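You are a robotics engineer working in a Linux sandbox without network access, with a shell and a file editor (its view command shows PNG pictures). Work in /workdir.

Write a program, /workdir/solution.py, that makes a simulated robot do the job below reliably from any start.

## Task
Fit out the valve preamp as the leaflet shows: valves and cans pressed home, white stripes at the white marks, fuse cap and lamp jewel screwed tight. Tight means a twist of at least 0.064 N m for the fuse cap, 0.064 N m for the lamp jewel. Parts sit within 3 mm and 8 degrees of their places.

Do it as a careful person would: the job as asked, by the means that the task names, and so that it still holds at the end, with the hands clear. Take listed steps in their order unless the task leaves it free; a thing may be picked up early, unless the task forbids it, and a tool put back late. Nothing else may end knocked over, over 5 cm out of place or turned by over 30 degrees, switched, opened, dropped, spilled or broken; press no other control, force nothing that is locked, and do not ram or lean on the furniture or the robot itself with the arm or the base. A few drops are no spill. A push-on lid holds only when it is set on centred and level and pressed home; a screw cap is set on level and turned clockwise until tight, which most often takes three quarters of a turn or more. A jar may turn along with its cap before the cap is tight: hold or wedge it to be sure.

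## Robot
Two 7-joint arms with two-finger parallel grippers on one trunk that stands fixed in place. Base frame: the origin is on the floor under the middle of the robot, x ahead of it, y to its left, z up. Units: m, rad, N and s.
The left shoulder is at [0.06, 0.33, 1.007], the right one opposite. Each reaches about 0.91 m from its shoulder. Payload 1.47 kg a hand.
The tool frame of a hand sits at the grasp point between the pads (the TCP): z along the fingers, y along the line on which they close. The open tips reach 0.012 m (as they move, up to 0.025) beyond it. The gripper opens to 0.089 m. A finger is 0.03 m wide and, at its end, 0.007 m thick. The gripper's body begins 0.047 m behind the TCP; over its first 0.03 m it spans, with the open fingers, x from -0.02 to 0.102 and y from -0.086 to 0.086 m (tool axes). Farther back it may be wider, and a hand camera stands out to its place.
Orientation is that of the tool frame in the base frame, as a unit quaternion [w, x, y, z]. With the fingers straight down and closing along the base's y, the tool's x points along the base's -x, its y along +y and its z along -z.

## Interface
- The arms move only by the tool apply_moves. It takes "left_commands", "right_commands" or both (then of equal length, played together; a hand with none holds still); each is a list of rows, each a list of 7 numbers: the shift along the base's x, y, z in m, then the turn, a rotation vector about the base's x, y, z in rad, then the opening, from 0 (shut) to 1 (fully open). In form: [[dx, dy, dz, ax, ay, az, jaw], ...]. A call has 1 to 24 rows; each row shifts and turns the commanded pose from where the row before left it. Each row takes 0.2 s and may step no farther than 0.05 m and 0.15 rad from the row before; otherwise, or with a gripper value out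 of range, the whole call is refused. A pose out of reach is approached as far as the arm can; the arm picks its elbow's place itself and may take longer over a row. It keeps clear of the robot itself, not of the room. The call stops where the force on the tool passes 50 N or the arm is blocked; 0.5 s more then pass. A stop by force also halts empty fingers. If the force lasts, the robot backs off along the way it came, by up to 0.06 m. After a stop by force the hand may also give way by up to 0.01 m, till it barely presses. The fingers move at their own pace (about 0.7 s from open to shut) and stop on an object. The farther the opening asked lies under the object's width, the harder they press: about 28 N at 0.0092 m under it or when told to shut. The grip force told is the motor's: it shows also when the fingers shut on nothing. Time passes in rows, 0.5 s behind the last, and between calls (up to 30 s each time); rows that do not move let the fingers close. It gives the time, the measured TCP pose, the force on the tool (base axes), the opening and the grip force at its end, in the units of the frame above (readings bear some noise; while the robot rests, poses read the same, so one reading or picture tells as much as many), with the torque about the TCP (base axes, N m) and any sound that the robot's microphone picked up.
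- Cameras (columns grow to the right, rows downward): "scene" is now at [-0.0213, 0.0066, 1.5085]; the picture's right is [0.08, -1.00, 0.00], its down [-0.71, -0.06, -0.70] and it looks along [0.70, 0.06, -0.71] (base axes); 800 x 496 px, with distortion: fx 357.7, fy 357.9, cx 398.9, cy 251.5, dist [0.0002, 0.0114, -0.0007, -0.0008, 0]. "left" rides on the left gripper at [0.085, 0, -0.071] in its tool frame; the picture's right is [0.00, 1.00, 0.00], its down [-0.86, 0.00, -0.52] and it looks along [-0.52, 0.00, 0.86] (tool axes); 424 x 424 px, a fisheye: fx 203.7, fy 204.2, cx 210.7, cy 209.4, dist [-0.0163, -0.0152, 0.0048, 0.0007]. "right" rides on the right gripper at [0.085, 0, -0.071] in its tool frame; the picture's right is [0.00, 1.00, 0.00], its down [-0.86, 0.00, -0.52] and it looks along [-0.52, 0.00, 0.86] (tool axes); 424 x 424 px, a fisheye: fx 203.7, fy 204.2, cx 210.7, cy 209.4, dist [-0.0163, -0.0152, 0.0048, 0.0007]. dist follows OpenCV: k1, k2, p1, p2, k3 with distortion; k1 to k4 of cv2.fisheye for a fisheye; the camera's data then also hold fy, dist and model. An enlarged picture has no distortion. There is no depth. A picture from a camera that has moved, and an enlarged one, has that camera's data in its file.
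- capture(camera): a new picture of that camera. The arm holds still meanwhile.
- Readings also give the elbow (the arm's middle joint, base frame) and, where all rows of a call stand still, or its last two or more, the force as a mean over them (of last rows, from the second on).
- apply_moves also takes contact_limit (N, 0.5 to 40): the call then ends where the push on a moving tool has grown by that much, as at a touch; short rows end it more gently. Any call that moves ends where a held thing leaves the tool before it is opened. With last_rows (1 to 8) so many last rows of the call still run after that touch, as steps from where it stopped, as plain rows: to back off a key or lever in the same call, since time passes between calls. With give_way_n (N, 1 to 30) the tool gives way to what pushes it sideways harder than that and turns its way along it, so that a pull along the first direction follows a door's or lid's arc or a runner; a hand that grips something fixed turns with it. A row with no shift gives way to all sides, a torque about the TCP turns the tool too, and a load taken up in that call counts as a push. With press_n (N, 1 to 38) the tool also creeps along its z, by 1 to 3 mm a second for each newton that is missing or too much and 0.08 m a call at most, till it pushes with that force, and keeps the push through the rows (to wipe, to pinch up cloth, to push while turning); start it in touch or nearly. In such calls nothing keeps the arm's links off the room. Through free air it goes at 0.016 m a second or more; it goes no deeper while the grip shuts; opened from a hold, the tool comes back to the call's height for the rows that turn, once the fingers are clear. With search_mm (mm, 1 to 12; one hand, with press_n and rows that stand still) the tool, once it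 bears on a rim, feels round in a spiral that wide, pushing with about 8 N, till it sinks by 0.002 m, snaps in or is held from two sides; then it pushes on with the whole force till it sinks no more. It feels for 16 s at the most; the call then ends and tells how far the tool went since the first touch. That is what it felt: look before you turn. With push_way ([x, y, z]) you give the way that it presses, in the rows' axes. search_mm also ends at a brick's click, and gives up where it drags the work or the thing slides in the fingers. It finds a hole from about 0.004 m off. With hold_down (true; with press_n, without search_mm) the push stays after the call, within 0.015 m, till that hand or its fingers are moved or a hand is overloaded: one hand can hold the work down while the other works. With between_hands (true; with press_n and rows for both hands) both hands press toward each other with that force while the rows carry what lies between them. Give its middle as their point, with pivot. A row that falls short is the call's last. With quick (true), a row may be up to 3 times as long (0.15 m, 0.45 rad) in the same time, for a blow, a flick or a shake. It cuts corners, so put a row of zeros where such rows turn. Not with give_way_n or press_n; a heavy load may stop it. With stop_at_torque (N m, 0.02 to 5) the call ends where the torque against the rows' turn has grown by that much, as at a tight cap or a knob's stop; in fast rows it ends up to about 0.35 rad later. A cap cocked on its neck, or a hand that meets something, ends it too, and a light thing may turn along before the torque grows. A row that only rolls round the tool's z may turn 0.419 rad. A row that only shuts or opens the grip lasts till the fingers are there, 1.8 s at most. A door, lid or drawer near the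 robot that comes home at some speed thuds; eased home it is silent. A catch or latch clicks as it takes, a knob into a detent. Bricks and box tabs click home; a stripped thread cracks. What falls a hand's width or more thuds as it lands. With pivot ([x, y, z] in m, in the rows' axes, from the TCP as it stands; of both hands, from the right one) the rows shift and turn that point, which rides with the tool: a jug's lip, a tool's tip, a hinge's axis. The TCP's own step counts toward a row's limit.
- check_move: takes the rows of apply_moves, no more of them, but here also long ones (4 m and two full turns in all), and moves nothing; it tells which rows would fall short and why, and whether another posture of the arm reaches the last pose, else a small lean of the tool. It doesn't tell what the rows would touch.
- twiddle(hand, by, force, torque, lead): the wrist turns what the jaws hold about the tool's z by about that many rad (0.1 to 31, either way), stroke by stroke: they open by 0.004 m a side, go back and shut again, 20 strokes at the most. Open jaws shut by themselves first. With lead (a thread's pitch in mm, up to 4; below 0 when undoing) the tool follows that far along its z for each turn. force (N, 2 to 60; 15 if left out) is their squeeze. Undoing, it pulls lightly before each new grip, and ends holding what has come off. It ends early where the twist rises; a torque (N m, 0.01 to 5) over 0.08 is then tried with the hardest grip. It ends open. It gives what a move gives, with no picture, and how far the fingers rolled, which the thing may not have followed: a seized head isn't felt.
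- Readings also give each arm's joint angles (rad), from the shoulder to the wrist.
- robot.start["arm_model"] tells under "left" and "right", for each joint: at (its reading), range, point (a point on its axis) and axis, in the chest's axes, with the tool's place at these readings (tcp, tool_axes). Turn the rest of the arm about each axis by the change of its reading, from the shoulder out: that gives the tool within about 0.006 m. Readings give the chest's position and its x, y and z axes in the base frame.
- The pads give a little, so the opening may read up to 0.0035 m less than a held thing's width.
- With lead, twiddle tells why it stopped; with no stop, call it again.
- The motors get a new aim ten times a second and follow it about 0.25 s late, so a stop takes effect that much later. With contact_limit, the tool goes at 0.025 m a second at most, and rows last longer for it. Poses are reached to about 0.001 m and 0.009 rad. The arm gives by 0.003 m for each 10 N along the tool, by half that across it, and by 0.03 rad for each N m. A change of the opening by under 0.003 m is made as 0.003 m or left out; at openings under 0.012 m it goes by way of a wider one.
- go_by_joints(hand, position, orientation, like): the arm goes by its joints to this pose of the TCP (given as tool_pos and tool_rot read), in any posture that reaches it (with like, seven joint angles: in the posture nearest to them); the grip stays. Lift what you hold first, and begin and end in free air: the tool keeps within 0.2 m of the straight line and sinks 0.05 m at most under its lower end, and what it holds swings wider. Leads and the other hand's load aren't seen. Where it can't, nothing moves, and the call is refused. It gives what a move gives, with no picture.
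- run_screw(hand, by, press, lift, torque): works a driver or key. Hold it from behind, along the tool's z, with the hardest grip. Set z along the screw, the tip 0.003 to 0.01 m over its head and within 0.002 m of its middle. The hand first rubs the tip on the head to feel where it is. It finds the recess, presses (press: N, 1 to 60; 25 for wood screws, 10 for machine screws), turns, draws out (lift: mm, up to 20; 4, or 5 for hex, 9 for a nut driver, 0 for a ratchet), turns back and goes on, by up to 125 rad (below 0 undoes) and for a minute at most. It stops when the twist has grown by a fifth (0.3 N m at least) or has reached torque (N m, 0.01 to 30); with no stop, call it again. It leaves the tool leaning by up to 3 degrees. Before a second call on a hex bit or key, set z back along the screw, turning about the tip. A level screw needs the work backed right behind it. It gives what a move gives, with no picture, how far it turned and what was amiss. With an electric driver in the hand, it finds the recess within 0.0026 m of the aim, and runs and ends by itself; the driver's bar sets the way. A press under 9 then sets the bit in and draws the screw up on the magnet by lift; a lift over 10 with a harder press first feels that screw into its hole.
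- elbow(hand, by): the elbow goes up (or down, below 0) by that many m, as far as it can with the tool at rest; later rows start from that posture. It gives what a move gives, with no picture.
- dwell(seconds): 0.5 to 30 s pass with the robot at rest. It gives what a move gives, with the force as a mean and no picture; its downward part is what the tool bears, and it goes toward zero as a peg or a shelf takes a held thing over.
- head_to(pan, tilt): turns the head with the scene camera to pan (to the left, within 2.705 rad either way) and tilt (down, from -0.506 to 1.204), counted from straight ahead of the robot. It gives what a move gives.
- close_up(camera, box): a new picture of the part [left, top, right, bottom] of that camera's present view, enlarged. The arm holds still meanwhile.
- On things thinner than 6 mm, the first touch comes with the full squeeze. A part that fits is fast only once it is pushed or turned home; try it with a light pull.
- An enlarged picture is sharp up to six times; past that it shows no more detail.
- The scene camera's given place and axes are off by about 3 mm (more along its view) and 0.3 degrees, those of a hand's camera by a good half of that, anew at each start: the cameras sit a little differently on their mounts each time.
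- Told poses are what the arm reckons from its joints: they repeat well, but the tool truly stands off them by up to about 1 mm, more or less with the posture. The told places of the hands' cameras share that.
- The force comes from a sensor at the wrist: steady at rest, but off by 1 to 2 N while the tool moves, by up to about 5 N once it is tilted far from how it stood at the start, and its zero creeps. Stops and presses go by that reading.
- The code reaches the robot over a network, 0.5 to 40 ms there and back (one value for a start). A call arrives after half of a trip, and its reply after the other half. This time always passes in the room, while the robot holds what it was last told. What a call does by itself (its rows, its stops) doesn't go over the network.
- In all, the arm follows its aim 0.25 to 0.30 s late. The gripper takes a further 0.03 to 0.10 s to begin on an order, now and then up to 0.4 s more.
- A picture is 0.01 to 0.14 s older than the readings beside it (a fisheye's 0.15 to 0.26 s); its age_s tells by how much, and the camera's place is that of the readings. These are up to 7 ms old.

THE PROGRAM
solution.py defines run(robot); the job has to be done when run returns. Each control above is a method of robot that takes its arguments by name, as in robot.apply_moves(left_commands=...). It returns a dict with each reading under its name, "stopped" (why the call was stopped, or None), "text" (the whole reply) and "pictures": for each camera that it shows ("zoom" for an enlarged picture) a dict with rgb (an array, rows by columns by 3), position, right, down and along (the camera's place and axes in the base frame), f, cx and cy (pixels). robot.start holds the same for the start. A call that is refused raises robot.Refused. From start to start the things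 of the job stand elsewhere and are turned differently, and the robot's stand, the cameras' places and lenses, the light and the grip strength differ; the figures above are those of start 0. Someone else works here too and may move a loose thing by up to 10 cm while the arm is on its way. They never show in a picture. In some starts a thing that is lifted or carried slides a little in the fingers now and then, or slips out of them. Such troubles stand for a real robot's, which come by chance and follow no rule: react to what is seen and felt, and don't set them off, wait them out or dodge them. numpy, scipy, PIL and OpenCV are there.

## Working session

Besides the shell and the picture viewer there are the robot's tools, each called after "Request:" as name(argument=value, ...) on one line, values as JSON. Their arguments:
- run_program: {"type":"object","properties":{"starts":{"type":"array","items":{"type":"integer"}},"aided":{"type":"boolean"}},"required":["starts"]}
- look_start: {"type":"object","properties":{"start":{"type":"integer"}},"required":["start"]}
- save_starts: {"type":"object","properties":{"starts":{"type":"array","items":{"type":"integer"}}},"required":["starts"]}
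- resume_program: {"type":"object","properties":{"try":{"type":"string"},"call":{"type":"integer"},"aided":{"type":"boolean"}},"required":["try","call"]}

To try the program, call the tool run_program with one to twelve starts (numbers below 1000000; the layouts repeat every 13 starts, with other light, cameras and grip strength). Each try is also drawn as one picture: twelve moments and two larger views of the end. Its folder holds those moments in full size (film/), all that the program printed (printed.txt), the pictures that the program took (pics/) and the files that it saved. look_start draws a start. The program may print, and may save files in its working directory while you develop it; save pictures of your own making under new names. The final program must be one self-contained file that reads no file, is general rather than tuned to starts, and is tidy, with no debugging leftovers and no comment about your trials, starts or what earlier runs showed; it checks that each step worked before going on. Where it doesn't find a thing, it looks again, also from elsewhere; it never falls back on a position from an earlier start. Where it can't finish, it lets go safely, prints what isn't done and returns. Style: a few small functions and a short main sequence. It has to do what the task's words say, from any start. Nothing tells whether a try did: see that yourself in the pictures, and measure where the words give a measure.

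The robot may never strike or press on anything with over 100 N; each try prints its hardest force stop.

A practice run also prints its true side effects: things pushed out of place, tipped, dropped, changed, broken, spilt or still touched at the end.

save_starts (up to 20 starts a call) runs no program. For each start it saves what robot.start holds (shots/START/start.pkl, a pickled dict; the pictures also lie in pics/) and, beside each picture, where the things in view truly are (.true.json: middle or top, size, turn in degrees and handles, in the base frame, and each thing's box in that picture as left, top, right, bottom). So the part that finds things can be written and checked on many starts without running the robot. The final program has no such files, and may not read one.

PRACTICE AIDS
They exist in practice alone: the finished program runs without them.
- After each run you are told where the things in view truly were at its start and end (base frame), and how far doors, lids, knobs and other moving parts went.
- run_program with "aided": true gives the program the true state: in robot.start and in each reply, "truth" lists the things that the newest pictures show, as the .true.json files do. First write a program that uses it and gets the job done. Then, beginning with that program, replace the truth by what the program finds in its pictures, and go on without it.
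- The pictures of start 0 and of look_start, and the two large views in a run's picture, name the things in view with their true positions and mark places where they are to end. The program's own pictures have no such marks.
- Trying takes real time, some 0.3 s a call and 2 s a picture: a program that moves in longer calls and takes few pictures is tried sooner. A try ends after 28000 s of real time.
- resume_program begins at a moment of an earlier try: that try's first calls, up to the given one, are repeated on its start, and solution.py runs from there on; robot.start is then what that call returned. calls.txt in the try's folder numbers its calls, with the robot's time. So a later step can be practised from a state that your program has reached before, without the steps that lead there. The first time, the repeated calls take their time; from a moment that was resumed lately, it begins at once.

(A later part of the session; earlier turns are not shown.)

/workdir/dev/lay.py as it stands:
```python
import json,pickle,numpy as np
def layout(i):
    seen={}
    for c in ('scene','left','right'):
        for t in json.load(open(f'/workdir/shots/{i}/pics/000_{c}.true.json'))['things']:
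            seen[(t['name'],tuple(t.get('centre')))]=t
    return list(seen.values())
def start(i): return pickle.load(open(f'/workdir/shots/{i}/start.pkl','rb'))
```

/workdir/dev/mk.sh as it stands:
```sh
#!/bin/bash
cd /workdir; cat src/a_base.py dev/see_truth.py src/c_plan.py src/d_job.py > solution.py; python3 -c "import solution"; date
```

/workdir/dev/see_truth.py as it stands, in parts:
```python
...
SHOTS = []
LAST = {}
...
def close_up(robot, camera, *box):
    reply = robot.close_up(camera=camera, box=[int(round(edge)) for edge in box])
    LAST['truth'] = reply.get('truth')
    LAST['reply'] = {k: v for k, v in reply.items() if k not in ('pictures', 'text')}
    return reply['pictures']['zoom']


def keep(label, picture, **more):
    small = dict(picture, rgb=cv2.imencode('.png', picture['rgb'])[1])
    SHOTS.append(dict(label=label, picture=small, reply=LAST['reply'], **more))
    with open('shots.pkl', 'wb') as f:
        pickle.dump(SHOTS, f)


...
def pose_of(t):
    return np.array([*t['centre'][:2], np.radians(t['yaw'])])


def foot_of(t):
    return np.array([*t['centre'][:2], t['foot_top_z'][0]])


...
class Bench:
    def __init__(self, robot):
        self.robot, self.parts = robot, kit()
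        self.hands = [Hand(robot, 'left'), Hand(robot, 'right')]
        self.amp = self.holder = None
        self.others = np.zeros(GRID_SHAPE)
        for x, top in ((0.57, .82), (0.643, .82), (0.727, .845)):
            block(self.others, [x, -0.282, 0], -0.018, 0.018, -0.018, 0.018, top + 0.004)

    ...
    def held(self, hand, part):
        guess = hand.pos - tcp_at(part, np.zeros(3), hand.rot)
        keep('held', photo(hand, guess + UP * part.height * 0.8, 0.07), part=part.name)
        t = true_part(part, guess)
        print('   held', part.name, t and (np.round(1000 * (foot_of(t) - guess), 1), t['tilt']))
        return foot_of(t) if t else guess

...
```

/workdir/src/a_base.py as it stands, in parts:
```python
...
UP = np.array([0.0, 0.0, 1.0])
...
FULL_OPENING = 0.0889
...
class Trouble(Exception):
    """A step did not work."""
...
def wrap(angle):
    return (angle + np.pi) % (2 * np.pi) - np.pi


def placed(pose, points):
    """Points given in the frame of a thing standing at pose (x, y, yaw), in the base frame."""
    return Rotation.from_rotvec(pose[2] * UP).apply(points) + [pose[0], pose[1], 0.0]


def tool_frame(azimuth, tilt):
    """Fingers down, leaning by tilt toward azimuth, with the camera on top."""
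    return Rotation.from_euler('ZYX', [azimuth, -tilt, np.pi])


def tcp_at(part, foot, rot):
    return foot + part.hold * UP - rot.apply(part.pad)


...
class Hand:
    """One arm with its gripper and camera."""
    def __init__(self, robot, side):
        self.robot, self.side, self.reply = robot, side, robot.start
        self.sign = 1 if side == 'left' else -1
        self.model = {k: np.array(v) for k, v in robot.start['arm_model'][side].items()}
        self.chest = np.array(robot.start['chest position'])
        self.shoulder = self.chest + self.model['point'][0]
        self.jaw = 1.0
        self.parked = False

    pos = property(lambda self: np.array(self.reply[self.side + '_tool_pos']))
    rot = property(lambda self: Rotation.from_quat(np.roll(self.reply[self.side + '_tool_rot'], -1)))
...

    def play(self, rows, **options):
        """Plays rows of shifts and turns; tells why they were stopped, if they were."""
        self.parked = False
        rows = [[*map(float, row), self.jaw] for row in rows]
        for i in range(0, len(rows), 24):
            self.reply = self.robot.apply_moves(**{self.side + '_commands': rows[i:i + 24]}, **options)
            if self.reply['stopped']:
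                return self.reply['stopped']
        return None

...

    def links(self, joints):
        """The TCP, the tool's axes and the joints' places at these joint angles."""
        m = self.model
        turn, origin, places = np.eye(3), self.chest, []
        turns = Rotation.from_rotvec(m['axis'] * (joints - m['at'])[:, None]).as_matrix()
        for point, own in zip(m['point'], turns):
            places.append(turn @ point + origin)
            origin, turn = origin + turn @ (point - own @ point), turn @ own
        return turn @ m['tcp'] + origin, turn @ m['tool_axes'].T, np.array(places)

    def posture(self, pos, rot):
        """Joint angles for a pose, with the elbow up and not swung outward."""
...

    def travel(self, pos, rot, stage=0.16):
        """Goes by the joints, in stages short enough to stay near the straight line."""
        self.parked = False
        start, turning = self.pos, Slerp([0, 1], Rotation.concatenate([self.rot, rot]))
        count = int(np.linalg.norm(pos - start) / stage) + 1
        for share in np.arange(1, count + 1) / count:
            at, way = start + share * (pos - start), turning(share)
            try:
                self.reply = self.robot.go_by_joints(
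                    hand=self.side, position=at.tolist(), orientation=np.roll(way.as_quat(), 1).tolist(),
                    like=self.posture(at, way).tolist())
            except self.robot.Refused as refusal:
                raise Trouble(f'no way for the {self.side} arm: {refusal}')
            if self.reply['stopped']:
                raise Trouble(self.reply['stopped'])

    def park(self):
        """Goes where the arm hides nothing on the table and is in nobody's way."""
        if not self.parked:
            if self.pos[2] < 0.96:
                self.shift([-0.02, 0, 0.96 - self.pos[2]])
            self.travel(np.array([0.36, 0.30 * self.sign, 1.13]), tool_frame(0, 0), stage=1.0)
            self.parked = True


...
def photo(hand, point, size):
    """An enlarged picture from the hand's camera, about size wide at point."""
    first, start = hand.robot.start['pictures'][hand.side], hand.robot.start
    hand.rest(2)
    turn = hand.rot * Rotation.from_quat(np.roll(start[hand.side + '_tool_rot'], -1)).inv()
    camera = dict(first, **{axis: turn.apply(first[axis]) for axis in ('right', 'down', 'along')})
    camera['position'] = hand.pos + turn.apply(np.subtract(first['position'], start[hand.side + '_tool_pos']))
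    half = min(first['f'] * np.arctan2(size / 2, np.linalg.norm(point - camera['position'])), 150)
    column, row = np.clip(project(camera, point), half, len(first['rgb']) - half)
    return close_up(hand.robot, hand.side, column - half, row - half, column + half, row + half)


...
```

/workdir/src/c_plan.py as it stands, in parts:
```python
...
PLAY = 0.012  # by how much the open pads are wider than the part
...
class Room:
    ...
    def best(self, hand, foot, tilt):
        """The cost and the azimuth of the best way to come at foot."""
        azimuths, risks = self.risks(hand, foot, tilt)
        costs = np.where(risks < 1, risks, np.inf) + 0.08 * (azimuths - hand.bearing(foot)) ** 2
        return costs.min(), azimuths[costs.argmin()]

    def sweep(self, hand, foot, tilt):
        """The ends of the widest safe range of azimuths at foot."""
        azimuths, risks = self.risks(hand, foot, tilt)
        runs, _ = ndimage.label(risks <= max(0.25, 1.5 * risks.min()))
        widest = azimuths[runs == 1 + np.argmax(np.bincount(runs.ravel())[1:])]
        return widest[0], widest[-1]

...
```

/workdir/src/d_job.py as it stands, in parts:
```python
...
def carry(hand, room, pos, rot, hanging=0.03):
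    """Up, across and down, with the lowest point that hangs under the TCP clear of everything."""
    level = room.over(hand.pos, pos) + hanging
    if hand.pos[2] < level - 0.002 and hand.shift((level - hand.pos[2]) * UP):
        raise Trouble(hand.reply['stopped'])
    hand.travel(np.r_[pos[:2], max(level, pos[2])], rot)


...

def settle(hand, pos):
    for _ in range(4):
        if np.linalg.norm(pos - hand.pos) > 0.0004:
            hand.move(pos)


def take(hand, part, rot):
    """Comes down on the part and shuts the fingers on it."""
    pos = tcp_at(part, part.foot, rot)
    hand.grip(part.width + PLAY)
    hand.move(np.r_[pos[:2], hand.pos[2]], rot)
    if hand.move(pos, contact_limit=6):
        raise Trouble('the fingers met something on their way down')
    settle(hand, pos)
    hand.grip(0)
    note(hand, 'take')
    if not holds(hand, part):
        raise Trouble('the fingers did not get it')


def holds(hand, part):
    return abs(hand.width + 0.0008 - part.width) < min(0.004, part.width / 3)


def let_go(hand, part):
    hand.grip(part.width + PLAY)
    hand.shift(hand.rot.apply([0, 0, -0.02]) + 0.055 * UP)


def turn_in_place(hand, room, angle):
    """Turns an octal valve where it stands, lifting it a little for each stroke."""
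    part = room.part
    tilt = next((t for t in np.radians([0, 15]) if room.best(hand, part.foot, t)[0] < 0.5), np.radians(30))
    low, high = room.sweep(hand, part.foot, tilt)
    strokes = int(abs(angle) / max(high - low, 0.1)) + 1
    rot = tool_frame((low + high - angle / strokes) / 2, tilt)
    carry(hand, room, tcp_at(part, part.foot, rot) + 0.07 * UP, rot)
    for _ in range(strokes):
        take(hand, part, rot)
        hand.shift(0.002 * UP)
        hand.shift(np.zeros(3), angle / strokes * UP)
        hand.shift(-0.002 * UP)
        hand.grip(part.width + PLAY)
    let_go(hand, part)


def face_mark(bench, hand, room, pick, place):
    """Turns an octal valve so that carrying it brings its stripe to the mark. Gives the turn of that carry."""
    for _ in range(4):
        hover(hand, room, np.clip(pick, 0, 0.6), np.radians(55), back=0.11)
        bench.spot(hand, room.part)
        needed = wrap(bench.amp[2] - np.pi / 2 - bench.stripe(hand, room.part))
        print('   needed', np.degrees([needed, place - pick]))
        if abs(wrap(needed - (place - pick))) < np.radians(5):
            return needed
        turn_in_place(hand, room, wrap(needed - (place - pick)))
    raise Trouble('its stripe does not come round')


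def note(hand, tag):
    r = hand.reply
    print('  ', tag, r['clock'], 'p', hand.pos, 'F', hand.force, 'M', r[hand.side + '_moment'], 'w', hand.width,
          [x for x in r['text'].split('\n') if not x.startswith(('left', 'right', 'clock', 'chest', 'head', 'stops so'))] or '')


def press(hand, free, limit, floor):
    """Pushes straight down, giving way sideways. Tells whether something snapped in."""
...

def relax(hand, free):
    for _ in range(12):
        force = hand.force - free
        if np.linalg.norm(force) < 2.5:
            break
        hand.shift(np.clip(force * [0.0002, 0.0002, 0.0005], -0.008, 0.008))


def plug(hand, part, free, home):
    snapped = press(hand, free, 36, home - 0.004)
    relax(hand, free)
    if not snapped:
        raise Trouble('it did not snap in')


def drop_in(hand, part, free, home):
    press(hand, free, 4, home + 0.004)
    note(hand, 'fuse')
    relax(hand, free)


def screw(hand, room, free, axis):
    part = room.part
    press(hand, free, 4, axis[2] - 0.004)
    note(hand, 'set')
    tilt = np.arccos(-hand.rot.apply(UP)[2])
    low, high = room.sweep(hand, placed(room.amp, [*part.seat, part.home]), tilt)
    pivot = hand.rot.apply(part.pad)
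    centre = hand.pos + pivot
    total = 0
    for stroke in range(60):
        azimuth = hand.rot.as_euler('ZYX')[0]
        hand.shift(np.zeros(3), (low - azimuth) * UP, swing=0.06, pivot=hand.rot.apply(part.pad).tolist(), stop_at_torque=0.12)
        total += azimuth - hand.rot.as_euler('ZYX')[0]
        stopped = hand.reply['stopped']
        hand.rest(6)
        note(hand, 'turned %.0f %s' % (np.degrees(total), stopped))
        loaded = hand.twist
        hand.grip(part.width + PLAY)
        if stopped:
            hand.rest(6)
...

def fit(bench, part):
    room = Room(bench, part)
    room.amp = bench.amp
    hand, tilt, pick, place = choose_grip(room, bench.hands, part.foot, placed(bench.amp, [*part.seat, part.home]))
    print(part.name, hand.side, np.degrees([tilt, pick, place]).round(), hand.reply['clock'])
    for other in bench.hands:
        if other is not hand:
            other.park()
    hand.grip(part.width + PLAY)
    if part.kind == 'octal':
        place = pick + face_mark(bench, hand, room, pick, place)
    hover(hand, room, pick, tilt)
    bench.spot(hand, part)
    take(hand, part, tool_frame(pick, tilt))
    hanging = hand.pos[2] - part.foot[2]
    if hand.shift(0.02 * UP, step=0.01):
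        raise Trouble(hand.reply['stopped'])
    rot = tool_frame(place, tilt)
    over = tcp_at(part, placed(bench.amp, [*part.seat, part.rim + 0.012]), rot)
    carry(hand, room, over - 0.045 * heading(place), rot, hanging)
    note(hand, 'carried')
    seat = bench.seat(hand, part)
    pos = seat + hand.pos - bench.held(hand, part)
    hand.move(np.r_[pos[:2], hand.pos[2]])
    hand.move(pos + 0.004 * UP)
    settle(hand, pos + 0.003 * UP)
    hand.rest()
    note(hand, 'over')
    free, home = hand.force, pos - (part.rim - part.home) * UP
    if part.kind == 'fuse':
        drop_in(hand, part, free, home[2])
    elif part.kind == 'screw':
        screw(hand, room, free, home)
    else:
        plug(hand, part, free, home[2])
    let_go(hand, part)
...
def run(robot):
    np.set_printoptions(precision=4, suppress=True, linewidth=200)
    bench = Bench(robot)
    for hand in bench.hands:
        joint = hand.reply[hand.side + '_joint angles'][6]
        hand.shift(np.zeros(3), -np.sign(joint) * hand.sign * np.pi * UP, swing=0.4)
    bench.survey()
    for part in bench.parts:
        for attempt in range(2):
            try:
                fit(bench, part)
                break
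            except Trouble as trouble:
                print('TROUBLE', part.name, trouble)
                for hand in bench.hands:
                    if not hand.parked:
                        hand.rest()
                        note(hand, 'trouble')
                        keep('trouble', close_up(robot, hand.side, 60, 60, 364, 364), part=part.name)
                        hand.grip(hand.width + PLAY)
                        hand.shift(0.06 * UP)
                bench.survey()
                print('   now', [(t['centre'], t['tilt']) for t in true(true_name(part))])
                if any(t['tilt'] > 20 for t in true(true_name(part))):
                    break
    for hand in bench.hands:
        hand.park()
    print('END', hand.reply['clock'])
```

```bash
cd /workdir; python3 - <<'EOF'
s=open('src/a_base.py').read()
a=s.index("    def play(self"); b=s.index("    def links(self")
s=s[:a]+'''    def rows(self, by=(0, 0, 0), turn=(0, 0, 0), step=0.025, swing=0.14):
        count = int(max(np.linalg.norm(by) / step, np.linalg.norm(turn) / swing)) + 1
        return [[*(np.r_[by, turn] / count).tolist(), self.jaw]] * count

    def jaw_row(self, opening):
        self.jaw = float(np.clip(opening / FULL_OPENING, 0, 1))
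        return self.rows()

    def play(self, rows, **options):
        """Plays rows; tells why they were stopped, if they were."""
        self.parked = self.steady = False
        for i in range(0, len(rows), 24):
            self.reply = self.robot.apply_moves(**{self.side + '_commands': rows[i:i + 24]}, **options)
            if self.reply['stopped']:
                print('   STOP', self.reply['clock'], self.reply['stopped'], self.pos, self.force, self.width)
                return self.reply['stopped']
        return None

    def shift(self, by, turn=(0, 0, 0), **options):
        return self.play(self.rows(by, turn), **options)

    def move(self, pos, **options):
        return self.shift(pos - self.pos, **options)

    def grip(self, opening):
        self.play(self.jaw_row(opening))

    def rest(self):
        if not self.steady:
            self.reply, self.steady = self.robot.dwell(seconds=0.5), True

'''+s[b:]
s=s.replace("        self.parked = False\n\n    pos =","        self.parked = self.steady = False\n\n    pos =")
s=s.replace('''        self.parked = False
        start, turning''','''        self.parked = self.steady = False
        start, turning''')
s=s.replace("count = int(np.linalg.norm(pos - start) / stage) + 1","count = int(np.hypot(np.linalg.norm(pos - start), 0.4 * (rot * self.rot.inv()).magnitude()) / stage) + 1")
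s=s.replace("def travel(self, pos, rot, stage=0.16)","def travel(self, pos, rot, stage=0.2)")
s=s.replace("hand.rest(2)","hand.rest()")
s=s.replace("""            if self.pos[2] < 0.96:
                self.shift([-0.02, 0, 0.96 - self.pos[2]])""","""            if self.pos[2] < 0.98:
                self.shift([-0.04, 0, 0.99 - self.pos[2]])""")
open('src/a_base.py','w').write(s)

s=open('src/d_job.py').read()
a=s.index("def settle("); b=s.index("def face_mark(")
s=s[:a]+'''def take(hand, part, rot):
    """Comes down on the part and shuts the fingers on it."""
    pos = tcp_at(part, part.foot, rot)
    above = np.r_[pos[:2], part.foot[2] + part.height + 0.035]
    hand.play(hand.rows(above - hand.pos, (rot * hand.rot.inv()).as_rotvec()))
    if hand.move(pos, contact_limit=6):
        raise Trouble('the fingers met something on their way down')
    hand.play(hand.rows(pos - hand.pos) + hand.jaw_row(0))
    note(hand, 'take')
    if not holds(hand, part):
        raise Trouble('the fingers did not get it')


def holds(hand, part):
    return abs(hand.width + 0.0008 - part.width) < min(0.004, part.width / 3)


def let_go(hand, part):
    """Opens and draws back till the fingers are over the part."""
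    rise = part.height - part.hold + 0.03
    hand.play(hand.jaw_row(part.width + PLAY) + hand.rows(hand.rot.apply([0, 0, -0.02]) + rise * UP))


def turn_in_place(hand, room, angle):
    """Turns an octal valve where it stands, lifting it a little for each stroke."""
    part = room.part
    tilt = next((t for t in np.radians([0, 15]) if room.best(hand, part.foot, t)[0] < 0.5), np.radians(30))
    low, high = room.sweep(hand, part.foot, tilt)
    strokes = int(abs(angle) / max(high - low, 0.1)) + 1
    stroke = angle / strokes * UP
    rot = tool_frame((low + high - stroke[2]) / 2, tilt)
    carry(hand, room, tcp_at(part, part.foot, rot) + 0.09 * UP, rot)
    take(hand, part, rot)
    for count in range(strokes):
        rows = hand.jaw_row(part.width + PLAY) + hand.rows(turn=-stroke) + hand.jaw_row(0) if count else []
        if hand.play(rows + hand.rows(0.002 * UP) + hand.rows(turn=stroke) + hand.rows(-0.002 * UP)):
            raise Trouble(hand.reply['stopped'])
    let_go(hand, part)


'''+s[b:]
a=s.index("def relax("); b=s.index("def fit(")
s=s[:a]+'''def relax(hand, free):
    for _ in range(6):
        force = hand.force - free
        if np.linalg.norm(force) < 2.5:
            break
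        hand.shift(np.clip(force * [0.00025, 0.00025, 0.0009], -0.016, 0.016))
        print('     r', np.round(hand.force - free, 1))


def plug(hand, part, free, home):
    if part.kind == 'can':
        hand.shift((home + 0.005 - hand.pos[2]) * UP, contact_limit=4)
    snapped = press(hand, free, 36, home - 0.004)
    relax(hand, free)
    if not snapped:
        raise Trouble('it did not snap in')


def drop_in(hand, part, free, home):
    press(hand, free, 4, home + 0.005)
    note(hand, 'fuse')
    relax(hand, free)


def screw(hand, room, free, axis):
    part = room.part
    hand.shift((axis[2] + 0.006 - hand.pos[2]) * UP, contact_limit=3)
    press(hand, free, 3, axis[2] - 0.004)
    relax(hand, free)
    note(hand, 'set')
    tilt = np.arccos(-hand.rot.apply(UP)[2])
    low, high = room.sweep(hand, placed(room.amp, [*part.seat, part.home]), tilt)
    total, stops = 0, 0
    while total < 22 and stops < 2:
        azimuth = hand.rot.as_euler('ZYX')[0]
        stopped = hand.play(hand.rows(-0.002 * UP) + hand.rows(turn=(low - azimuth) * UP, swing=0.09),
                            pivot=hand.rot.apply(part.pad).tolist(), stop_at_torque=0.12)
        total += azimuth - hand.rot.as_euler('ZYX')[0]
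        stops += bool(stopped)
        note(hand, 'turned %.0f' % np.degrees(total))
        rows = ([] if stopped else hand.rows(0.002 * UP)) + hand.jaw_row(part.width + PLAY)
        rows += hand.rows(turn=(high - hand.rot.as_euler('ZYX')[0]) * UP) + hand.jaw_row(0)
        hand.play(rows, pivot=hand.rot.apply(part.pad).tolist())
    if part.name == 'fuse cap':
        for _ in range(8):
            hand.play(hand.rows(turn=-0.06 * UP) + hand.rows() * 3, pivot=hand.rot.apply(part.pad).tolist())
            note(hand, 'over')
    if stops < 2:
        raise Trouble('it does not get tight')


'''+s[b:]
s=s.replace("""    if hand.shift(0.02 * UP, step=0.01):""","""    if hand.play(hand.rows(0.02 * UP, step=0.011)):""")
s=s.replace("""    hand.move(np.r_[pos[:2], hand.pos[2]])
    hand.move(pos + 0.004 * UP)
    settle(hand, pos + 0.003 * UP)
    hand.rest()
""","""    if hand.play(hand.rows((pos - hand.pos) * [1, 1, 0]) + hand.rows((pos[2] + 0.005 - hand.pos[2]) * UP)):
        raise Trouble(hand.reply['stopped'])
    hand.play(hand.rows(pos + 0.002 * UP - hand.pos) + hand.rows() * 2)
""")
s=s.replace("""    hand.grip(part.width + PLAY)
    if part.kind == 'octal':""","""    hand.grip(part.width + PLAY)
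    if part.kind == 'octal':""")
s=s.replace("hand.shift(np.zeros(3), -np.sign(joint) * hand.sign * np.pi * UP, swing=0.4)","hand.play(hand.rows(turn=-np.sign(joint) * hand.sign * np.pi * UP, swing=0.4))")
s=s.replace("        for attempt in range(2):","        for attempt in range(1 if part.kind == 'screw' and 0 else 2):")
open('src/d_job.py','w').write(s)
s=open('dev/see_truth.py').read()
s=s.replace("t and (np.round(1000 * (foot_of(t) - guess), 1), t['tilt']))","t and (np.round(1000 * (foot_of(t) - guess), 1), t['tilt'], round(np.degrees(wrap(pose_of(t)[2] - self.amp[2])))))")
s=s.replace("""def photo_never""","")
s=s.replace("""    LAST['reply'] = {k: v for k, v in reply.items() if k not in ('pictures', 'text')}
""","""    LAST['reply'] = {'truth': reply.get('truth')}
    for hand in LAST.get('hands', []):
        if hand.side == camera:
            LAST['reply'].update(side=camera, pos=hand.pos, rot=hand.rot.as_quat(), width=hand.width)
""")
s=s.replace("        self.amp = self.holder = None\n","        self.amp = self.holder = None\n        LAST['hands'] = self.hands\n")
s=s.replace("""    with open('shots.pkl', 'wb') as f:
        pickle.dump(SHOTS, f)""","""    with open('shots.pkl', 'ab') as f:
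        pickle.dump(SHOTS.pop(), f)""")
open('dev/see_truth.py','w').write(s)
EOF
dev/mk.sh; python3 - <<'EOF'
import sys,pickle; sys.path.insert(0,'/workdir/dev')
from lay import *
exec(open('/workdir/src/a_base.py').read())
np.set_printoptions(precision=4,suppress=True,linewidth=200)
class Rb: start=start(0)
h=Hand(Rb,'left')
for d,t in ((0.04,25),(0.2,0),(0.1,22)):
    qa=h.posture(np.array([0.744,0.297,0.9]),tool_frame(0,np.radians(20))); qb=h.posture(np.array([0.744-d,0.297,0.9]),tool_frame(0,np.radians(20+t)))
    print(np.array([h.links(qa+(qb-qa)*t)[0] for t in np.linspace(0,1,5)]).T[[0,2]])
EOF
```

```text
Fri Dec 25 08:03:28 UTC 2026
[[0.744  0.742  0.7347 0.7221 0.704 ]
 [0.9    0.8947 0.8929 0.8947 0.9   ]]
[[0.744  0.7004 0.6519 0.5995 0.544 ]
 [0.9    0.9082 0.9112 0.9086 0.9   ]]
[[0.744  0.7282 0.7063 0.6782 0.644 ]
 [0.9    0.8965 0.8956 0.897  0.9   ]]
```

Request:
run_program(starts=[2,3,4,5], aided=true)

```text
start 2: the program ran to its end; ended at 618 s after 506 calls; force stops 0; side effects: none; picture: runs/019_start2/film.png
truly, at the start (base frame, m): valve preamp middle [0.809, 0.005, 0.797], turned -100.0 degrees; output valve middle [0.72, 0.312, 0.799], turned -55.0 degrees; rectifier valve middle [0.695, 0.244, 0.789], turned -160.0 degrees; small valve middle [0.633, 0.267, 0.782], turned -110.0 degrees; small valve middle [0.658, 0.335, 0.782], turned -110.0 degrees; small valve middle [0.602, 0.356, 0.782], turned -110.0 degrees; shield can middle [0.754, -0.195, 0.772], turned -66.0 degrees; shield can middle [0.651, -0.143, 0.772], turned -80.0 degrees; shield can middle [0.589, -0.073, 0.772], turned -85.0 degrees; fuse cap middle [0.656, 0.021, 0.753], turned -80.0 degrees; lamp jewel middle [0.582, -0.222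, 0.752], turned -108.0 degrees; door lever middle [0.339, 0.522, 1.021], turned to -0.0 degrees (shut 0.0, open 40.0); tall block middle [0.57, -0.282, 0.78], turned -94.0 degrees; door middle [0.05, 0.522, 0.999], turned to 0.0 degrees (shut 0.0, open 100.0); valve holder middle [0.649, 0.3, 0.75], turned -110.0 degrees
truly, at the end (base frame, m): valve preamp middle [0.809, 0.005, 0.797], turned -100.0 degrees; output valve middle [0.866, 0.096, 0.85], turned -99.0 degrees; rectifier valve middle [0.853, 0.019, 0.84], turned -100.0 degrees; small valve middle [0.776, 0.016, 0.827], turned -128.0 degrees; small valve middle [0.796, 0.129, 0.827], turned -136.0 degrees; small valve middle [0.786, 0.073, 0.827], turned -143.0 degrees; shield can middle [0.796, 0.129, 0.828], turned -10.0 degrees; shield can middle [0.786, 0.072, 0.828], turned -58.0 degrees; shield can middle [0.776, 0.016, 0.828], turned -55.0 degrees; fuse cap middle [0.755, -0.103, 0.82], turned -118.0 degrees; lamp jewel middle [0.766, -0.044, 0.816], turned 165.0 degrees; door lever middle [0.339, 0.522, 1.021], turned to -0.0 degrees (shut 0.0, open 40.0); door middle [0.05, 0.522, 0.999], turned to 0.0 degrees (shut 0.0, open 100.0); tall block middle [0.57, -0.282, 0.78], turned -94.0 degrees; short block middle [0.563, -0.356, 0.755], turned -86.0 degrees; short block middle [0.563, -0.428, 0.755], turned -91.0 degrees
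truly, parts that move: door lever turns from 0 (shut) to 40 (open) degrees: -0 at the start, -0 to -0 on the way, -0 at the end; door turns from 0 (shut) to 100 (open) degrees: 0 at the start, 0 to 0 on the way, 0 at the end
] F [0.7 1.1 3.5] M [-0.01, 0.03, 0.02] w 0.0216 
   turned 579 535.5 p [ 0.7543 -0.102   0.8436] F [-2.4  1.   3.1] M [0.02, -0.03, 0.02] w 0.0216 
   turned 634 541.8 p [ 0.7546 -0.1021  0.844 ] F [1.2 2.  2.9] M [-0.05, -0.01, 0.03] w 0.0216 
   turned 689 548.2 p [ 0.7543 -0.102   0.8442] F [-1.9  1.1  3.2] M [0.04, -0.01, 0.02] w 0.0216 
   turned 743 554.5 p [ 0.7542 -0.1019  0.8435] F [-1.4  2.   2.3] M [0.05, -0.06, 0.02] w 0.0216 
   turned 798 561.3 p [ 0.754  -0.1018  0.8439] F [-2.5  1.   3.5] M [0.04, 0.03, 0.03] w 0.022 
   turned 853 567.7 p [ 0.7545 -0.1021  0.844 ] F [2.5 1.8 2.6] M [0.0, 0.04, 0.04] w 0.0212 
   turned 909 574.6 p [ 0.754  -0.1019  0.844 ] F [-2.8  1.3  3.4] M [0.04, 0.01, 0.03] w 0.022 
   turned 963 581.2 p [ 0.7546 -0.102   0.8445] F [0.7 0.9 3.5] M [0.0, -0.03, 0.0] w 0.0216 
   turned 1018 587.5 p [ 0.7544 -0.102   0.8443] F [1.3 1.4 2.8] M [-0.05, 0.03, 0.0] w 0.022 
   STOP 594.1 stopped in row 12 (right hand): the torque grew by the amount asked; the commanded pose is now the measured one [ 0.7545 -0.1023  0.8442] [0.9 3.  0.9] 0.0216
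   turned 1069 594.1 p [ 0.7545 -0.1023  0.8442] F [0.9 3.  0.9] M [0.01, -0.05, -0.09] w 0.0216 ['stopped in row 12 (right hand): the torque grew by the amount asked; the commanded pose is now the measured one']
   STOP 598.8 stopped in row 4 (right hand): the torque grew by the amount asked; the commanded pose is now the measured one [ 0.7547 -0.1027  0.844 ] [0.6 1.1 0.8] 0.022
   turned 1081 598.8 p [ 0.7547 -0.1027  0.844 ] F [0.6 1.1 0.8] M [-0.12, -0.07, -0.2] w 0.022 ['stopped in row 4 (right hand): the torque grew by the amount asked; the commanded pose is now the measured one']
   over 602.4 p [ 0.7552 -0.1024  0.8441] F [ 0.9  0.9 -0.6] M [-0.2, -0.15, 0.19] w 0.0216 
   over 603.7 p [ 0.7558 -0.1023  0.8444] F [ 3.4  1.  -0.6] M [-0.27, -0.14, 0.22] w 0.022 
   over 605.1 p [ 0.7561 -0.1023  0.8444] F [ 4.9  1.4 -0.3] M [-0.18, -0.15, 0.22] w 0.022 
   over 606.5 p [ 0.7555 -0.1025  0.8443] F [ 3.5  1.4 -0.3] M [-0.24, -0.11, 0.15] w 0.022 
   over 607.9 p [ 0.7552 -0.1025  0.8439] F [ 2.2  1.1 -0.3] M [-0.14, -0.13, 0.11] w 0.0216 
   over 609.2 p [ 0.7542 -0.1023  0.8442] F [-0.2  0.7  0.2] M [-0.18, -0.09, 0.05] w 0.0216 
   over 610.6 p [ 0.7539 -0.1026  0.844 ] F [-2.2  0.4 -0.1] M [-0.2, -0.08, -0.01] w 0.0216 
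   over 612.0 p [ 0.7544 -0.1026  0.8441] F [-0.7 -0.1 -0.2] M [-0.05, -0.04, 0.15] w 0.0216 
   done fuse cap (array([-0.5, -0.7,  0. ]), 0, -18)
END 618.1

start 3: the program ran to its end; ended at 718 s after 527 calls; force stops 0; side effects: none; picture: runs/019_start3/film.png
truly, at the start (base frame, m): valve preamp middle [0.782, -0.044, 0.797], turned -91.0 degrees; output valve middle [0.717, 0.312, 0.799], turned 0.0 degrees; rectifier valve middle [0.758, 0.254, 0.789], turned -105.0 degrees; small valve middle [0.705, 0.215, 0.782], turned -55.0 degrees; small valve middle [0.663, 0.274, 0.782], turned -55.0 degrees; small valve middle [0.614, 0.239, 0.782], turned -55.0 degrees; shield can middle [0.661, -0.159, 0.772], turned -92.0 degrees; shield can middle [0.631, -0.226, 0.772], turned -109.0 degrees; shield can middle [0.626, 0.007, 0.772], turned -89.0 degrees; fuse cap middle [0.661, -0.078, 0.753], turned -56.0 degrees; lamp jewel middle [0.583, -0.162, 0.752], turned -85.0 degrees; door lever middle [0.339, 0.522, 1.021], turned to -0.0 degrees (shut 0.0, open 40.0); tall block middle [0.57, -0.282, 0.78], turned -94.0 degrees; tall block middle [0.643, -0.282, 0.78], turned -87.0 degrees; door middle [0.05, 0.522, 0.999], turned to 0.0 degrees (shut 0.0, open 100.0); short block middle [0.563, -0.356, 0.755], turned -86.0 degrees
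truly, at the end (base frame, m): valve preamp middle [0.781, -0.044, 0.797], turned -92.0 degrees; output valve middle [0.825, 0.055, 0.85], turned -92.0 degrees; rectifier valve middle [0.823, -0.023, 0.84], turned -91.0 degrees; small valve middle [0.747, -0.037, 0.827], turned -68.0 degrees; small valve middle [0.751, 0.077, 0.827], turned -100.0 degrees; small valve middle [0.635, 0.23, 0.77], turned -108.0 degrees; shield can middle [0.751, 0.077, 0.828], turned -63.0 degrees; shield can middle [0.749, 0.02, 0.828], turned 16.0 degrees; shield can middle [0.747, -0.037, 0.828], turned -102.0 degrees; fuse cap middle [0.744, -0.158, 0.82], turned -44.0 degrees; lamp jewel middle [0.746, -0.098, 0.812], turned -90.0 degrees; door lever middle [0.339, 0.522, 1.021], turned to -0.0 degrees (shut 0.0, open 40.0); door middle [0.05, 0.522, 0.999], turned to 0.0 degrees (shut 0.0, open 100.0); tall block middle [0.57, -0.282, 0.78], turned -94.0 degrees; short block middle [0.563, -0.356, 0.755], turned -86.0 degrees; short block middle [0.563, -0.428, 0.755], turned -91.0 degrees
truly, parts that move: door lever turns from 0 (shut) to 40 (open) degrees: -0 at the start, -0 to -0 on the way, -0 at the end; door turns from 0 (shut) to 100 (open) degrees: 0 at the start, 0 to 0 on the way, 0 at the end
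  0.844 ] F [1.  1.1 4.5] M [0.25, -0.05, 0.05] w 0.0216 
   turned 572 635.6 p [ 0.7423 -0.1568  0.8441] F [-2.3  0.7  3.7] M [0.19, 0.14, 0.06] w 0.022 
   turned 633 642.3 p [ 0.7426 -0.1567  0.8444] F [-2.9  1.3  5.6] M [0.18, 0.19, 0.05] w 0.0216 
   turned 692 649.0 p [ 0.7425 -0.1567  0.8445] F [-3.3  0.4  5.4] M [0.15, 0.18, 0.05] w 0.0216 
   turned 752 655.7 p [ 0.7417 -0.1561  0.8445] F [-4.1  0.5  4.9] M [0.07, 0.17, 0.07] w 0.022 
   turned 812 662.4 p [ 0.7412 -0.1562  0.8434] F [-5.2  0.1  4.6] M [0.1, 0.34, 0.05] w 0.0216 
   turned 872 669.1 p [ 0.7418 -0.1562  0.8441] F [-2.1  1.   4.7] M [0.14, 0.2, 0.04] w 0.0216 
   turned 932 676.2 p [ 0.7423 -0.1567  0.8443] F [0.5 1.1 4. ] M [0.11, 0.15, 0.03] w 0.022 
   turned 992 683.1 p [ 0.7422 -0.1569  0.8445] F [-0.1  0.1  5. ] M [0.13, 0.15, 0.03] w 0.0216 
   turned 1053 690.1 p [ 0.742  -0.1564  0.844 ] F [-1.4  1.4  4.8] M [0.18, 0.2, 0.13] w 0.0216 
   STOP 695.5 stopped in row 6 (right hand): the torque grew by the amount asked; the commanded pose is now the measured one [ 0.7434 -0.1578  0.8442] [ 2.3 -0.7  2.6] 0.022
   turned 1069 695.5 p [ 0.7434 -0.1578  0.8442] F [ 2.3 -0.7  2.6] M [0.14, 0.2, 0.05] w 0.022 ['stopped in row 6 (right hand): the torque grew by the amount asked; the commanded pose is now the measured one']
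   STOP 699.3 stopped in row 4 (right hand): the torque grew by the amount asked; the commanded pose is now the measured one [ 0.7431 -0.158   0.8441] [ 1.4 -0.1  2.3] 0.0216
   turned 1073 699.3 p [ 0.7431 -0.158   0.8441] F [ 1.4 -0.1  2.3] M [0.15, 0.19, 0.07] w 0.0216 ['stopped in row 4 (right hand): the torque grew by the amount asked; the commanded pose is now the measured one']
   over 702.2 p [ 0.7419 -0.1584  0.8434] F [-2.1 -2.2  2. ] M [0.12, 0.2, 0.23] w 0.0216 
   over 703.5 p [ 0.7422 -0.1581  0.8433] F [-1.1 -2.4  1.4] M [-0.02, 0.16, 0.51] w 0.0216 
   over 704.9 p [ 0.7426 -0.158   0.8434] F [ 1.8 -2.4  1.5] M [0.17, 0.15, 0.47] w 0.0216 
   over 706.2 p [ 0.7431 -0.1577  0.8434] F [ 1.8 -3.3  1.2] M [0.2, 0.11, 0.55] w 0.0216 
   over 707.6 p [ 0.7436 -0.1577  0.8436] F [ 3.5 -2.4  1.4] M [0.12, 0.16, 0.44] w 0.022 
   over 708.9 p [ 0.7438 -0.1577  0.8436] F [ 5.  -2.3  1.7] M [0.14, 0.07, 0.46] w 0.022 
   over 710.3 p [ 0.7441 -0.1577  0.8436] F [ 5.1 -2.3  1.5] M [0.15, 0.02, 0.45] w 0.022 
   over 711.6 p [ 0.7446 -0.1575  0.8434] F [ 5.9 -2.   1.7] M [0.12, -0.05, 0.29] w 0.0216 
   done fuse cap (array([-1. ,  0.4,  0. ]), 0, 47)
END 718.4

start 4: the program ran to its end; ended at 602 s after 508 calls; force stops 0; side effects: none; picture: runs/019_start4/film.png
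truly, at the start (base frame, m): valve preamp middle [0.797, -0.038, 0.797], turned -100.0 degrees; output valve middle [0.708, 0.28, 0.799], turned -65.0 degrees; rectifier valve middle [0.672, 0.218, 0.789], turned -170.0 degrees; small valve middle [0.615, 0.251, 0.782], turned -120.0 degrees; small valve middle [0.651, 0.313, 0.782], turned -120.0 degrees; small valve middle [0.599, 0.344, 0.782], turned -120.0 degrees; shield can middle [0.554, -0.051, 0.772], turned -116.0 degrees; shield can middle [0.629, -0.162, 0.772], turned -70.0 degrees; shield can middle [0.583, 0.024, 0.772], turned -121.0 degrees; fuse cap middle [0.618, -0.075, 0.753], turned -79.0 degrees; lamp jewel middle [0.524, -0.19, 0.752], turned -85.0 degrees; door lever middle [0.339, 0.522, 1.021], turned to -0.0 degrees (shut 0.0, open 40.0); valve holder middle [0.636, 0.28, 0.75], turned -120.0 degrees; tall block middle [0.57, -0.282, 0.78], turned -93.0 degrees
truly, at the end (base frame, m): valve preamp middle [0.797, -0.038, 0.797], turned -100.0 degrees; output valve middle [0.854, 0.054, 0.851], turned -100.0 degrees; rectifier valve middle [0.842, -0.023, 0.84], turned -101.0 degrees; small valve middle [0.765, -0.026, 0.827], turned -139.0 degrees; small valve middle [0.785, 0.086, 0.827], turned -148.0 degrees; small valve middle [0.775, 0.03, 0.827], turned -150.0 degrees; shield can middle [0.785, 0.086, 0.828], turned -100.0 degrees; shield can middle [0.775, 0.03, 0.828], turned -34.0 degrees; shield can middle [0.765, -0.026, 0.828], turned -97.0 degrees; fuse cap middle [0.744, -0.145, 0.82], turned -113.0 degrees; lamp jewel middle [0.617, -0.244, 0.75], turned -106.0 degrees; door lever middle [0.339, 0.522, 1.021], turned to -0.0 degrees (shut 0.0, open 40.0); door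 middle [0.05, 0.522, 0.999], turned to 0.0 degrees (shut 0.0, open 100.0); tall block middle [0.57, -0.282, 0.78], turned -93.0 degrees; short block middle [0.563, -0.356, 0.755], turned -86.0 degrees; short block middle [0.563, -0.428, 0.755], turned -91.0 degrees
truly, parts that move: door lever turns from 0 (shut) to 40 (open) degrees: -0 at the start, -0 to -0 on the way, -0 at the end; door turns from 0 (shut) to 100 (open) degrees: 0 at the start, 0 to 0 on the way, 0 at the end
M [0.04, -0.01, 0.07] w 0.0219 
   turned 575 520.4 p [ 0.7425 -0.1441  0.8436] F [-0.6 -0.6  4.4] M [0.0, -0.05, 0.05] w 0.0216 
   turned 635 527.1 p [ 0.7422 -0.1438  0.8438] F [-3.4  0.2  4.3] M [0.04, 0.03, 0.07] w 0.0216 
   turned 695 533.8 p [ 0.742  -0.1434  0.8423] F [-1.6  0.8  1.9] M [0.05, -0.04, 0.07] w 0.0219 
   turned 756 540.6 p [ 0.7419 -0.1437  0.8428] F [-3.1  0.3  3. ] M [0.04, -0.04, 0.05] w 0.0216 
   turned 815 547.3 p [ 0.7419 -0.1433  0.8425] F [-2.9 -0.3  3. ] M [-0.02, 0.18, 0.07] w 0.0216 
   turned 875 554.0 p [ 0.7412 -0.1431  0.8431] F [-4.  -0.5  3.7] M [0.2, -0.04, 0.07] w 0.0219 
   turned 936 561.0 p [ 0.7425 -0.1439  0.843 ] F [1.3 1.2 2.8] M [0.07, -0.02, 0.08] w 0.0216 
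   turned 996 567.7 p [ 0.7421 -0.1439  0.8428] F [-0.3  0.6  3.3] M [0.09, -0.02, 0.07] w 0.0216 
   turned 1055 574.4 p [ 0.7423 -0.1441  0.8438] F [-1.8  0.2  3.9] M [0.24, 0.02, 0.11] w 0.0219 
   STOP 580.1 stopped in row 7 (right hand): the torque grew by the amount asked; the commanded pose is now the measured one [ 0.7419 -0.1453  0.8439] [-0.3  0.3  1. ] 0.0216
   turned 1081 580.1 p [ 0.7419 -0.1453  0.8439] F [-0.3  0.3  1. ] M [0.11, -0.04, -0.01] w 0.0216 ['stopped in row 7 (right hand): the torque grew by the amount asked; the commanded pose is now the measured one']
   STOP 583.6 stopped in row 3 (right hand): the torque grew by the amount asked; the commanded pose is now the measured one [ 0.7424 -0.1462  0.8437] [ 1.  -0.1  0.8] 0.0219
   turned 1081 583.6 p [ 0.7424 -0.1462  0.8437] F [ 1.  -0.1  0.8] M [0.08, -0.07, -0.07] w 0.0219 ['stopped in row 3 (right hand): the torque grew by the amount asked; the commanded pose is now the measured one']
   over 586.8 p [ 0.7421 -0.1464  0.8436] F [-0.6 -0.5  0.4] M [0.04, -0.07, 0.06] w 0.0219 
   over 588.2 p [ 0.7425 -0.1461  0.8436] F [-0.1 -1.   0.4] M [0.01, -0.1, 0.32] w 0.0219 
   over 589.6 p [ 0.7419 -0.1459  0.8435] F [-0.3 -1.1  0.7] M [-0.04, -0.09, 0.26] w 0.0219 
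   over 590.9 p [ 0.7424 -0.1458  0.8436] F [ 2.2 -0.8  0.5] M [0.08, -0.04, 0.21] w 0.0219 
   over 592.3 p [ 0.7419 -0.1457  0.8436] F [ 0.9 -1.2  0.6] M [-0.02, -0.1, 0.17] w 0.0216 
   over 593.7 p [ 0.7414 -0.1455  0.8436] F [-0.8 -1.   0.9] M [0.04, 0.03, 0.15] w 0.0216 
   over 595.0 p [ 0.7419 -0.1454  0.8436] F [ 0.2 -1.2  0.4] M [0.03, -0.03, 0.24] w 0.0216 
   over 596.4 p [ 0.7423 -0.1452  0.8439] F [-0.5 -1.7  0.6] M [0.04, -0.05, 0.36] w 0.0216 
   done fuse cap (array([0.5, 0.3, 0. ]), 0, -13)
END 602.5

start 5: the program ran to its end; ended at 563 s after 480 calls; force stops 0; side effects: none; picture: runs/019_start5/film.png
truly, at the start (base frame, m): valve preamp middle [0.78, -0.034, 0.797], turned -90.0 degrees; output valve middle [0.674, 0.342, 0.799], turned -14.0 degrees; rectifier valve middle [0.699, 0.274, 0.789], turned -119.0 degrees; small valve middle [0.638, 0.251, 0.782], turned -69.0 degrees; small valve middle [0.612, 0.318, 0.782], turned -69.0 degrees; small valve middle [0.556, 0.297, 0.782], turned -69.0 degrees; shield can middle [0.613, -0.169, 0.772], turned -98.0 degrees; shield can middle [0.649, -0.224, 0.772], turned -104.0 degrees; shield can middle [0.583, -0.045, 0.772], turned -124.0 degrees; fuse cap middle [0.542, -0.146, 0.753], turned -112.0 degrees; lamp jewel middle [0.599, -0.233, 0.752], turned -121.0 degrees; door lever middle [0.339, 0.522, 1.021], turned to -0.0 degrees (shut 0.0, open 40.0); valve holder middle [0.629, 0.286, 0.75], turned -69.0 degrees; tall block middle [0.57, -0.282, 0.78], turned -93.0 degrees
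truly, at the end (base frame, m): valve preamp middle [0.779, -0.034, 0.797], turned -90.0 degrees; output valve middle [0.819, 0.066, 0.85], turned -90.0 degrees; rectifier valve middle [0.821, -0.012, 0.84], turned -89.0 degrees; small valve middle [0.746, -0.029, 0.827], turned -72.0 degrees; small valve middle [0.745, 0.085, 0.827], turned -87.0 degrees; small valve middle [0.745, 0.028, 0.827], turned -88.0 degrees; shield can middle [0.745, 0.085, 0.828], turned -64.0 degrees; shield can middle [0.745, 0.028, 0.828], turned 11.0 degrees; shield can middle [0.745, -0.029, 0.828], turned -90.0 degrees; fuse cap middle [0.746, -0.15, 0.82], turned -134.0 degrees; lamp jewel middle [0.594, -0.259, 0.753], turned 60.0 degrees; door lever middle [0.339, 0.522, 1.021], turned to -0.0 degrees (shut 0.0, open 40.0); door middle [0.05, 0.522, 0.999], turned to 0.0 degrees (shut 0.0, open 100.0); tall block middle [0.57, -0.284, 0.78], turned -96.0 degrees; short block middle [0.563, -0.356, 0.755], turned -86.0 degrees; short block middle [0.563, -0.428, 0.755], turned -91.0 degrees
truly, parts that move: door lever turns from 0 (shut) to 40 (open) degrees: -0 at the start, -0 to -0 on the way, -0 at the end; door turns from 0 (shut) to 100 (open) degrees: 0 at the start, 0 to 0 on the way, 0 at the end
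.4 [-0.3 -1.4  1.6] 
     8.4 [-0.9 -1.6  3.6] 
     r [ 4.  -0.5 -0.5]
     r [ 1.1 -0.7 -0.4]
   set 439.6 p [ 0.743  -0.1501  0.8424] F [ 1.5 -1.  -0.6] M [0.11, 0.03, 0.03] w 0.0216 
   turned 60 442.7 p [ 0.7445 -0.1477  0.8423] F [ 2.1 -0.7  2.2] M [0.13, -0.05, 0.05] w 0.0216 
   turned 185 454.3 p [ 0.7447 -0.1479  0.8419] F [ 1.5 -0.4  2.2] M [0.3, -0.03, 0.07] w 0.0216 
   turned 311 467.2 p [ 0.7445 -0.1476  0.8423] F [3.3 1.7 1.8] M [0.08, 0.03, 0.07] w 0.022 
   turned 436 479.4 p [ 0.7442 -0.1475  0.8419] F [7.3 1.5 0.4] M [0.09, -0.13, 0.04] w 0.0212 
   turned 561 490.8 p [ 0.7436 -0.1463  0.842 ] F [6.2 3.6 0.5] M [0.02, -0.01, 0.08] w 0.022 
   turned 685 502.4 p [ 0.744  -0.147   0.8424] F [4.7 0.6 2.3] M [0.05, -0.06, 0.06] w 0.0216 
   turned 810 514.0 p [ 0.7436 -0.146   0.8423] F [5.5 3.4 0.5] M [0.09, -0.16, 0.08] w 0.022 
   turned 935 525.5 p [ 0.7436 -0.1466  0.8422] F [9.7 2.1 0.5] M [0.2, -0.16, 0.1] w 0.0216 
   STOP 537.3 stopped in row 2 (right hand): the torque grew by the amount asked; the commanded pose is now the measured one [ 0.7435 -0.146   0.8429] [ 2.3 -0.5  0.4] 0.022
   turned 1060 537.3 p [ 0.7435 -0.146   0.8429] F [ 2.3 -0.5  0.4] M [0.0, 0.05, 0.07] w 0.022 ['stopped in row 2 (right hand): the torque grew by the amount asked; the commanded pose is now the measured one']
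   STOP 544.1 stopped in row 6 (right hand): the torque grew by the amount asked; the commanded pose is now the measured one [ 0.7444 -0.1516  0.8437] [1.6 0.2 0.5] 0.0216
   turned 1079 544.1 p [ 0.7444 -0.1516  0.8437] F [1.6 0.2 0.5] M [0.03, 0.08, -0.04] w 0.0216 ['stopped in row 6 (right hand): the torque grew by the amount asked; the commanded pose is now the measured one']
   over 547.8 p [ 0.7447 -0.1522  0.8442] F [1.5 1.1 0.4] M [-0.11, 0.0, 0.22] w 0.022 
   over 549.1 p [ 0.7447 -0.1518  0.8442] F [2.  1.3 0.4] M [-0.07, 0.01, 0.16] w 0.022 
   over 550.5 p [ 0.7442 -0.1523  0.8442] F [0.6 0.1 0.5] M [-0.06, 0.14, 0.15] w 0.0216 
   over 551.8 p [ 0.7439 -0.1522  0.844 ] F [ 0.1 -0.6  0.2] M [-0.06, 0.1, 0.05] w 0.0216 
   over 553.1 p [ 0.7441 -0.1517  0.844 ] F [1.4 0.2 0.4] M [-0.15, 0.17, 0.14] w 0.0216 
   over 554.5 p [ 0.7445 -0.1512  0.8441] F [3.  0.9 0.8] M [-0.14, 0.1, 0.26] w 0.0216 
   over 555.8 p [ 0.7447 -0.151   0.8441] F [1.4 1.8 0.2] M [-0.19, -0.06, 0.31] w 0.0216 
   over 557.2 p [ 0.7447 -0.1507  0.8441] F [1.8 0.6 0.6] M [-0.12, 0.07, 0.29] w 0.0216 
   done fuse cap (array([ 0., -1.,  0.]), 0, -44)
END 563.3
```

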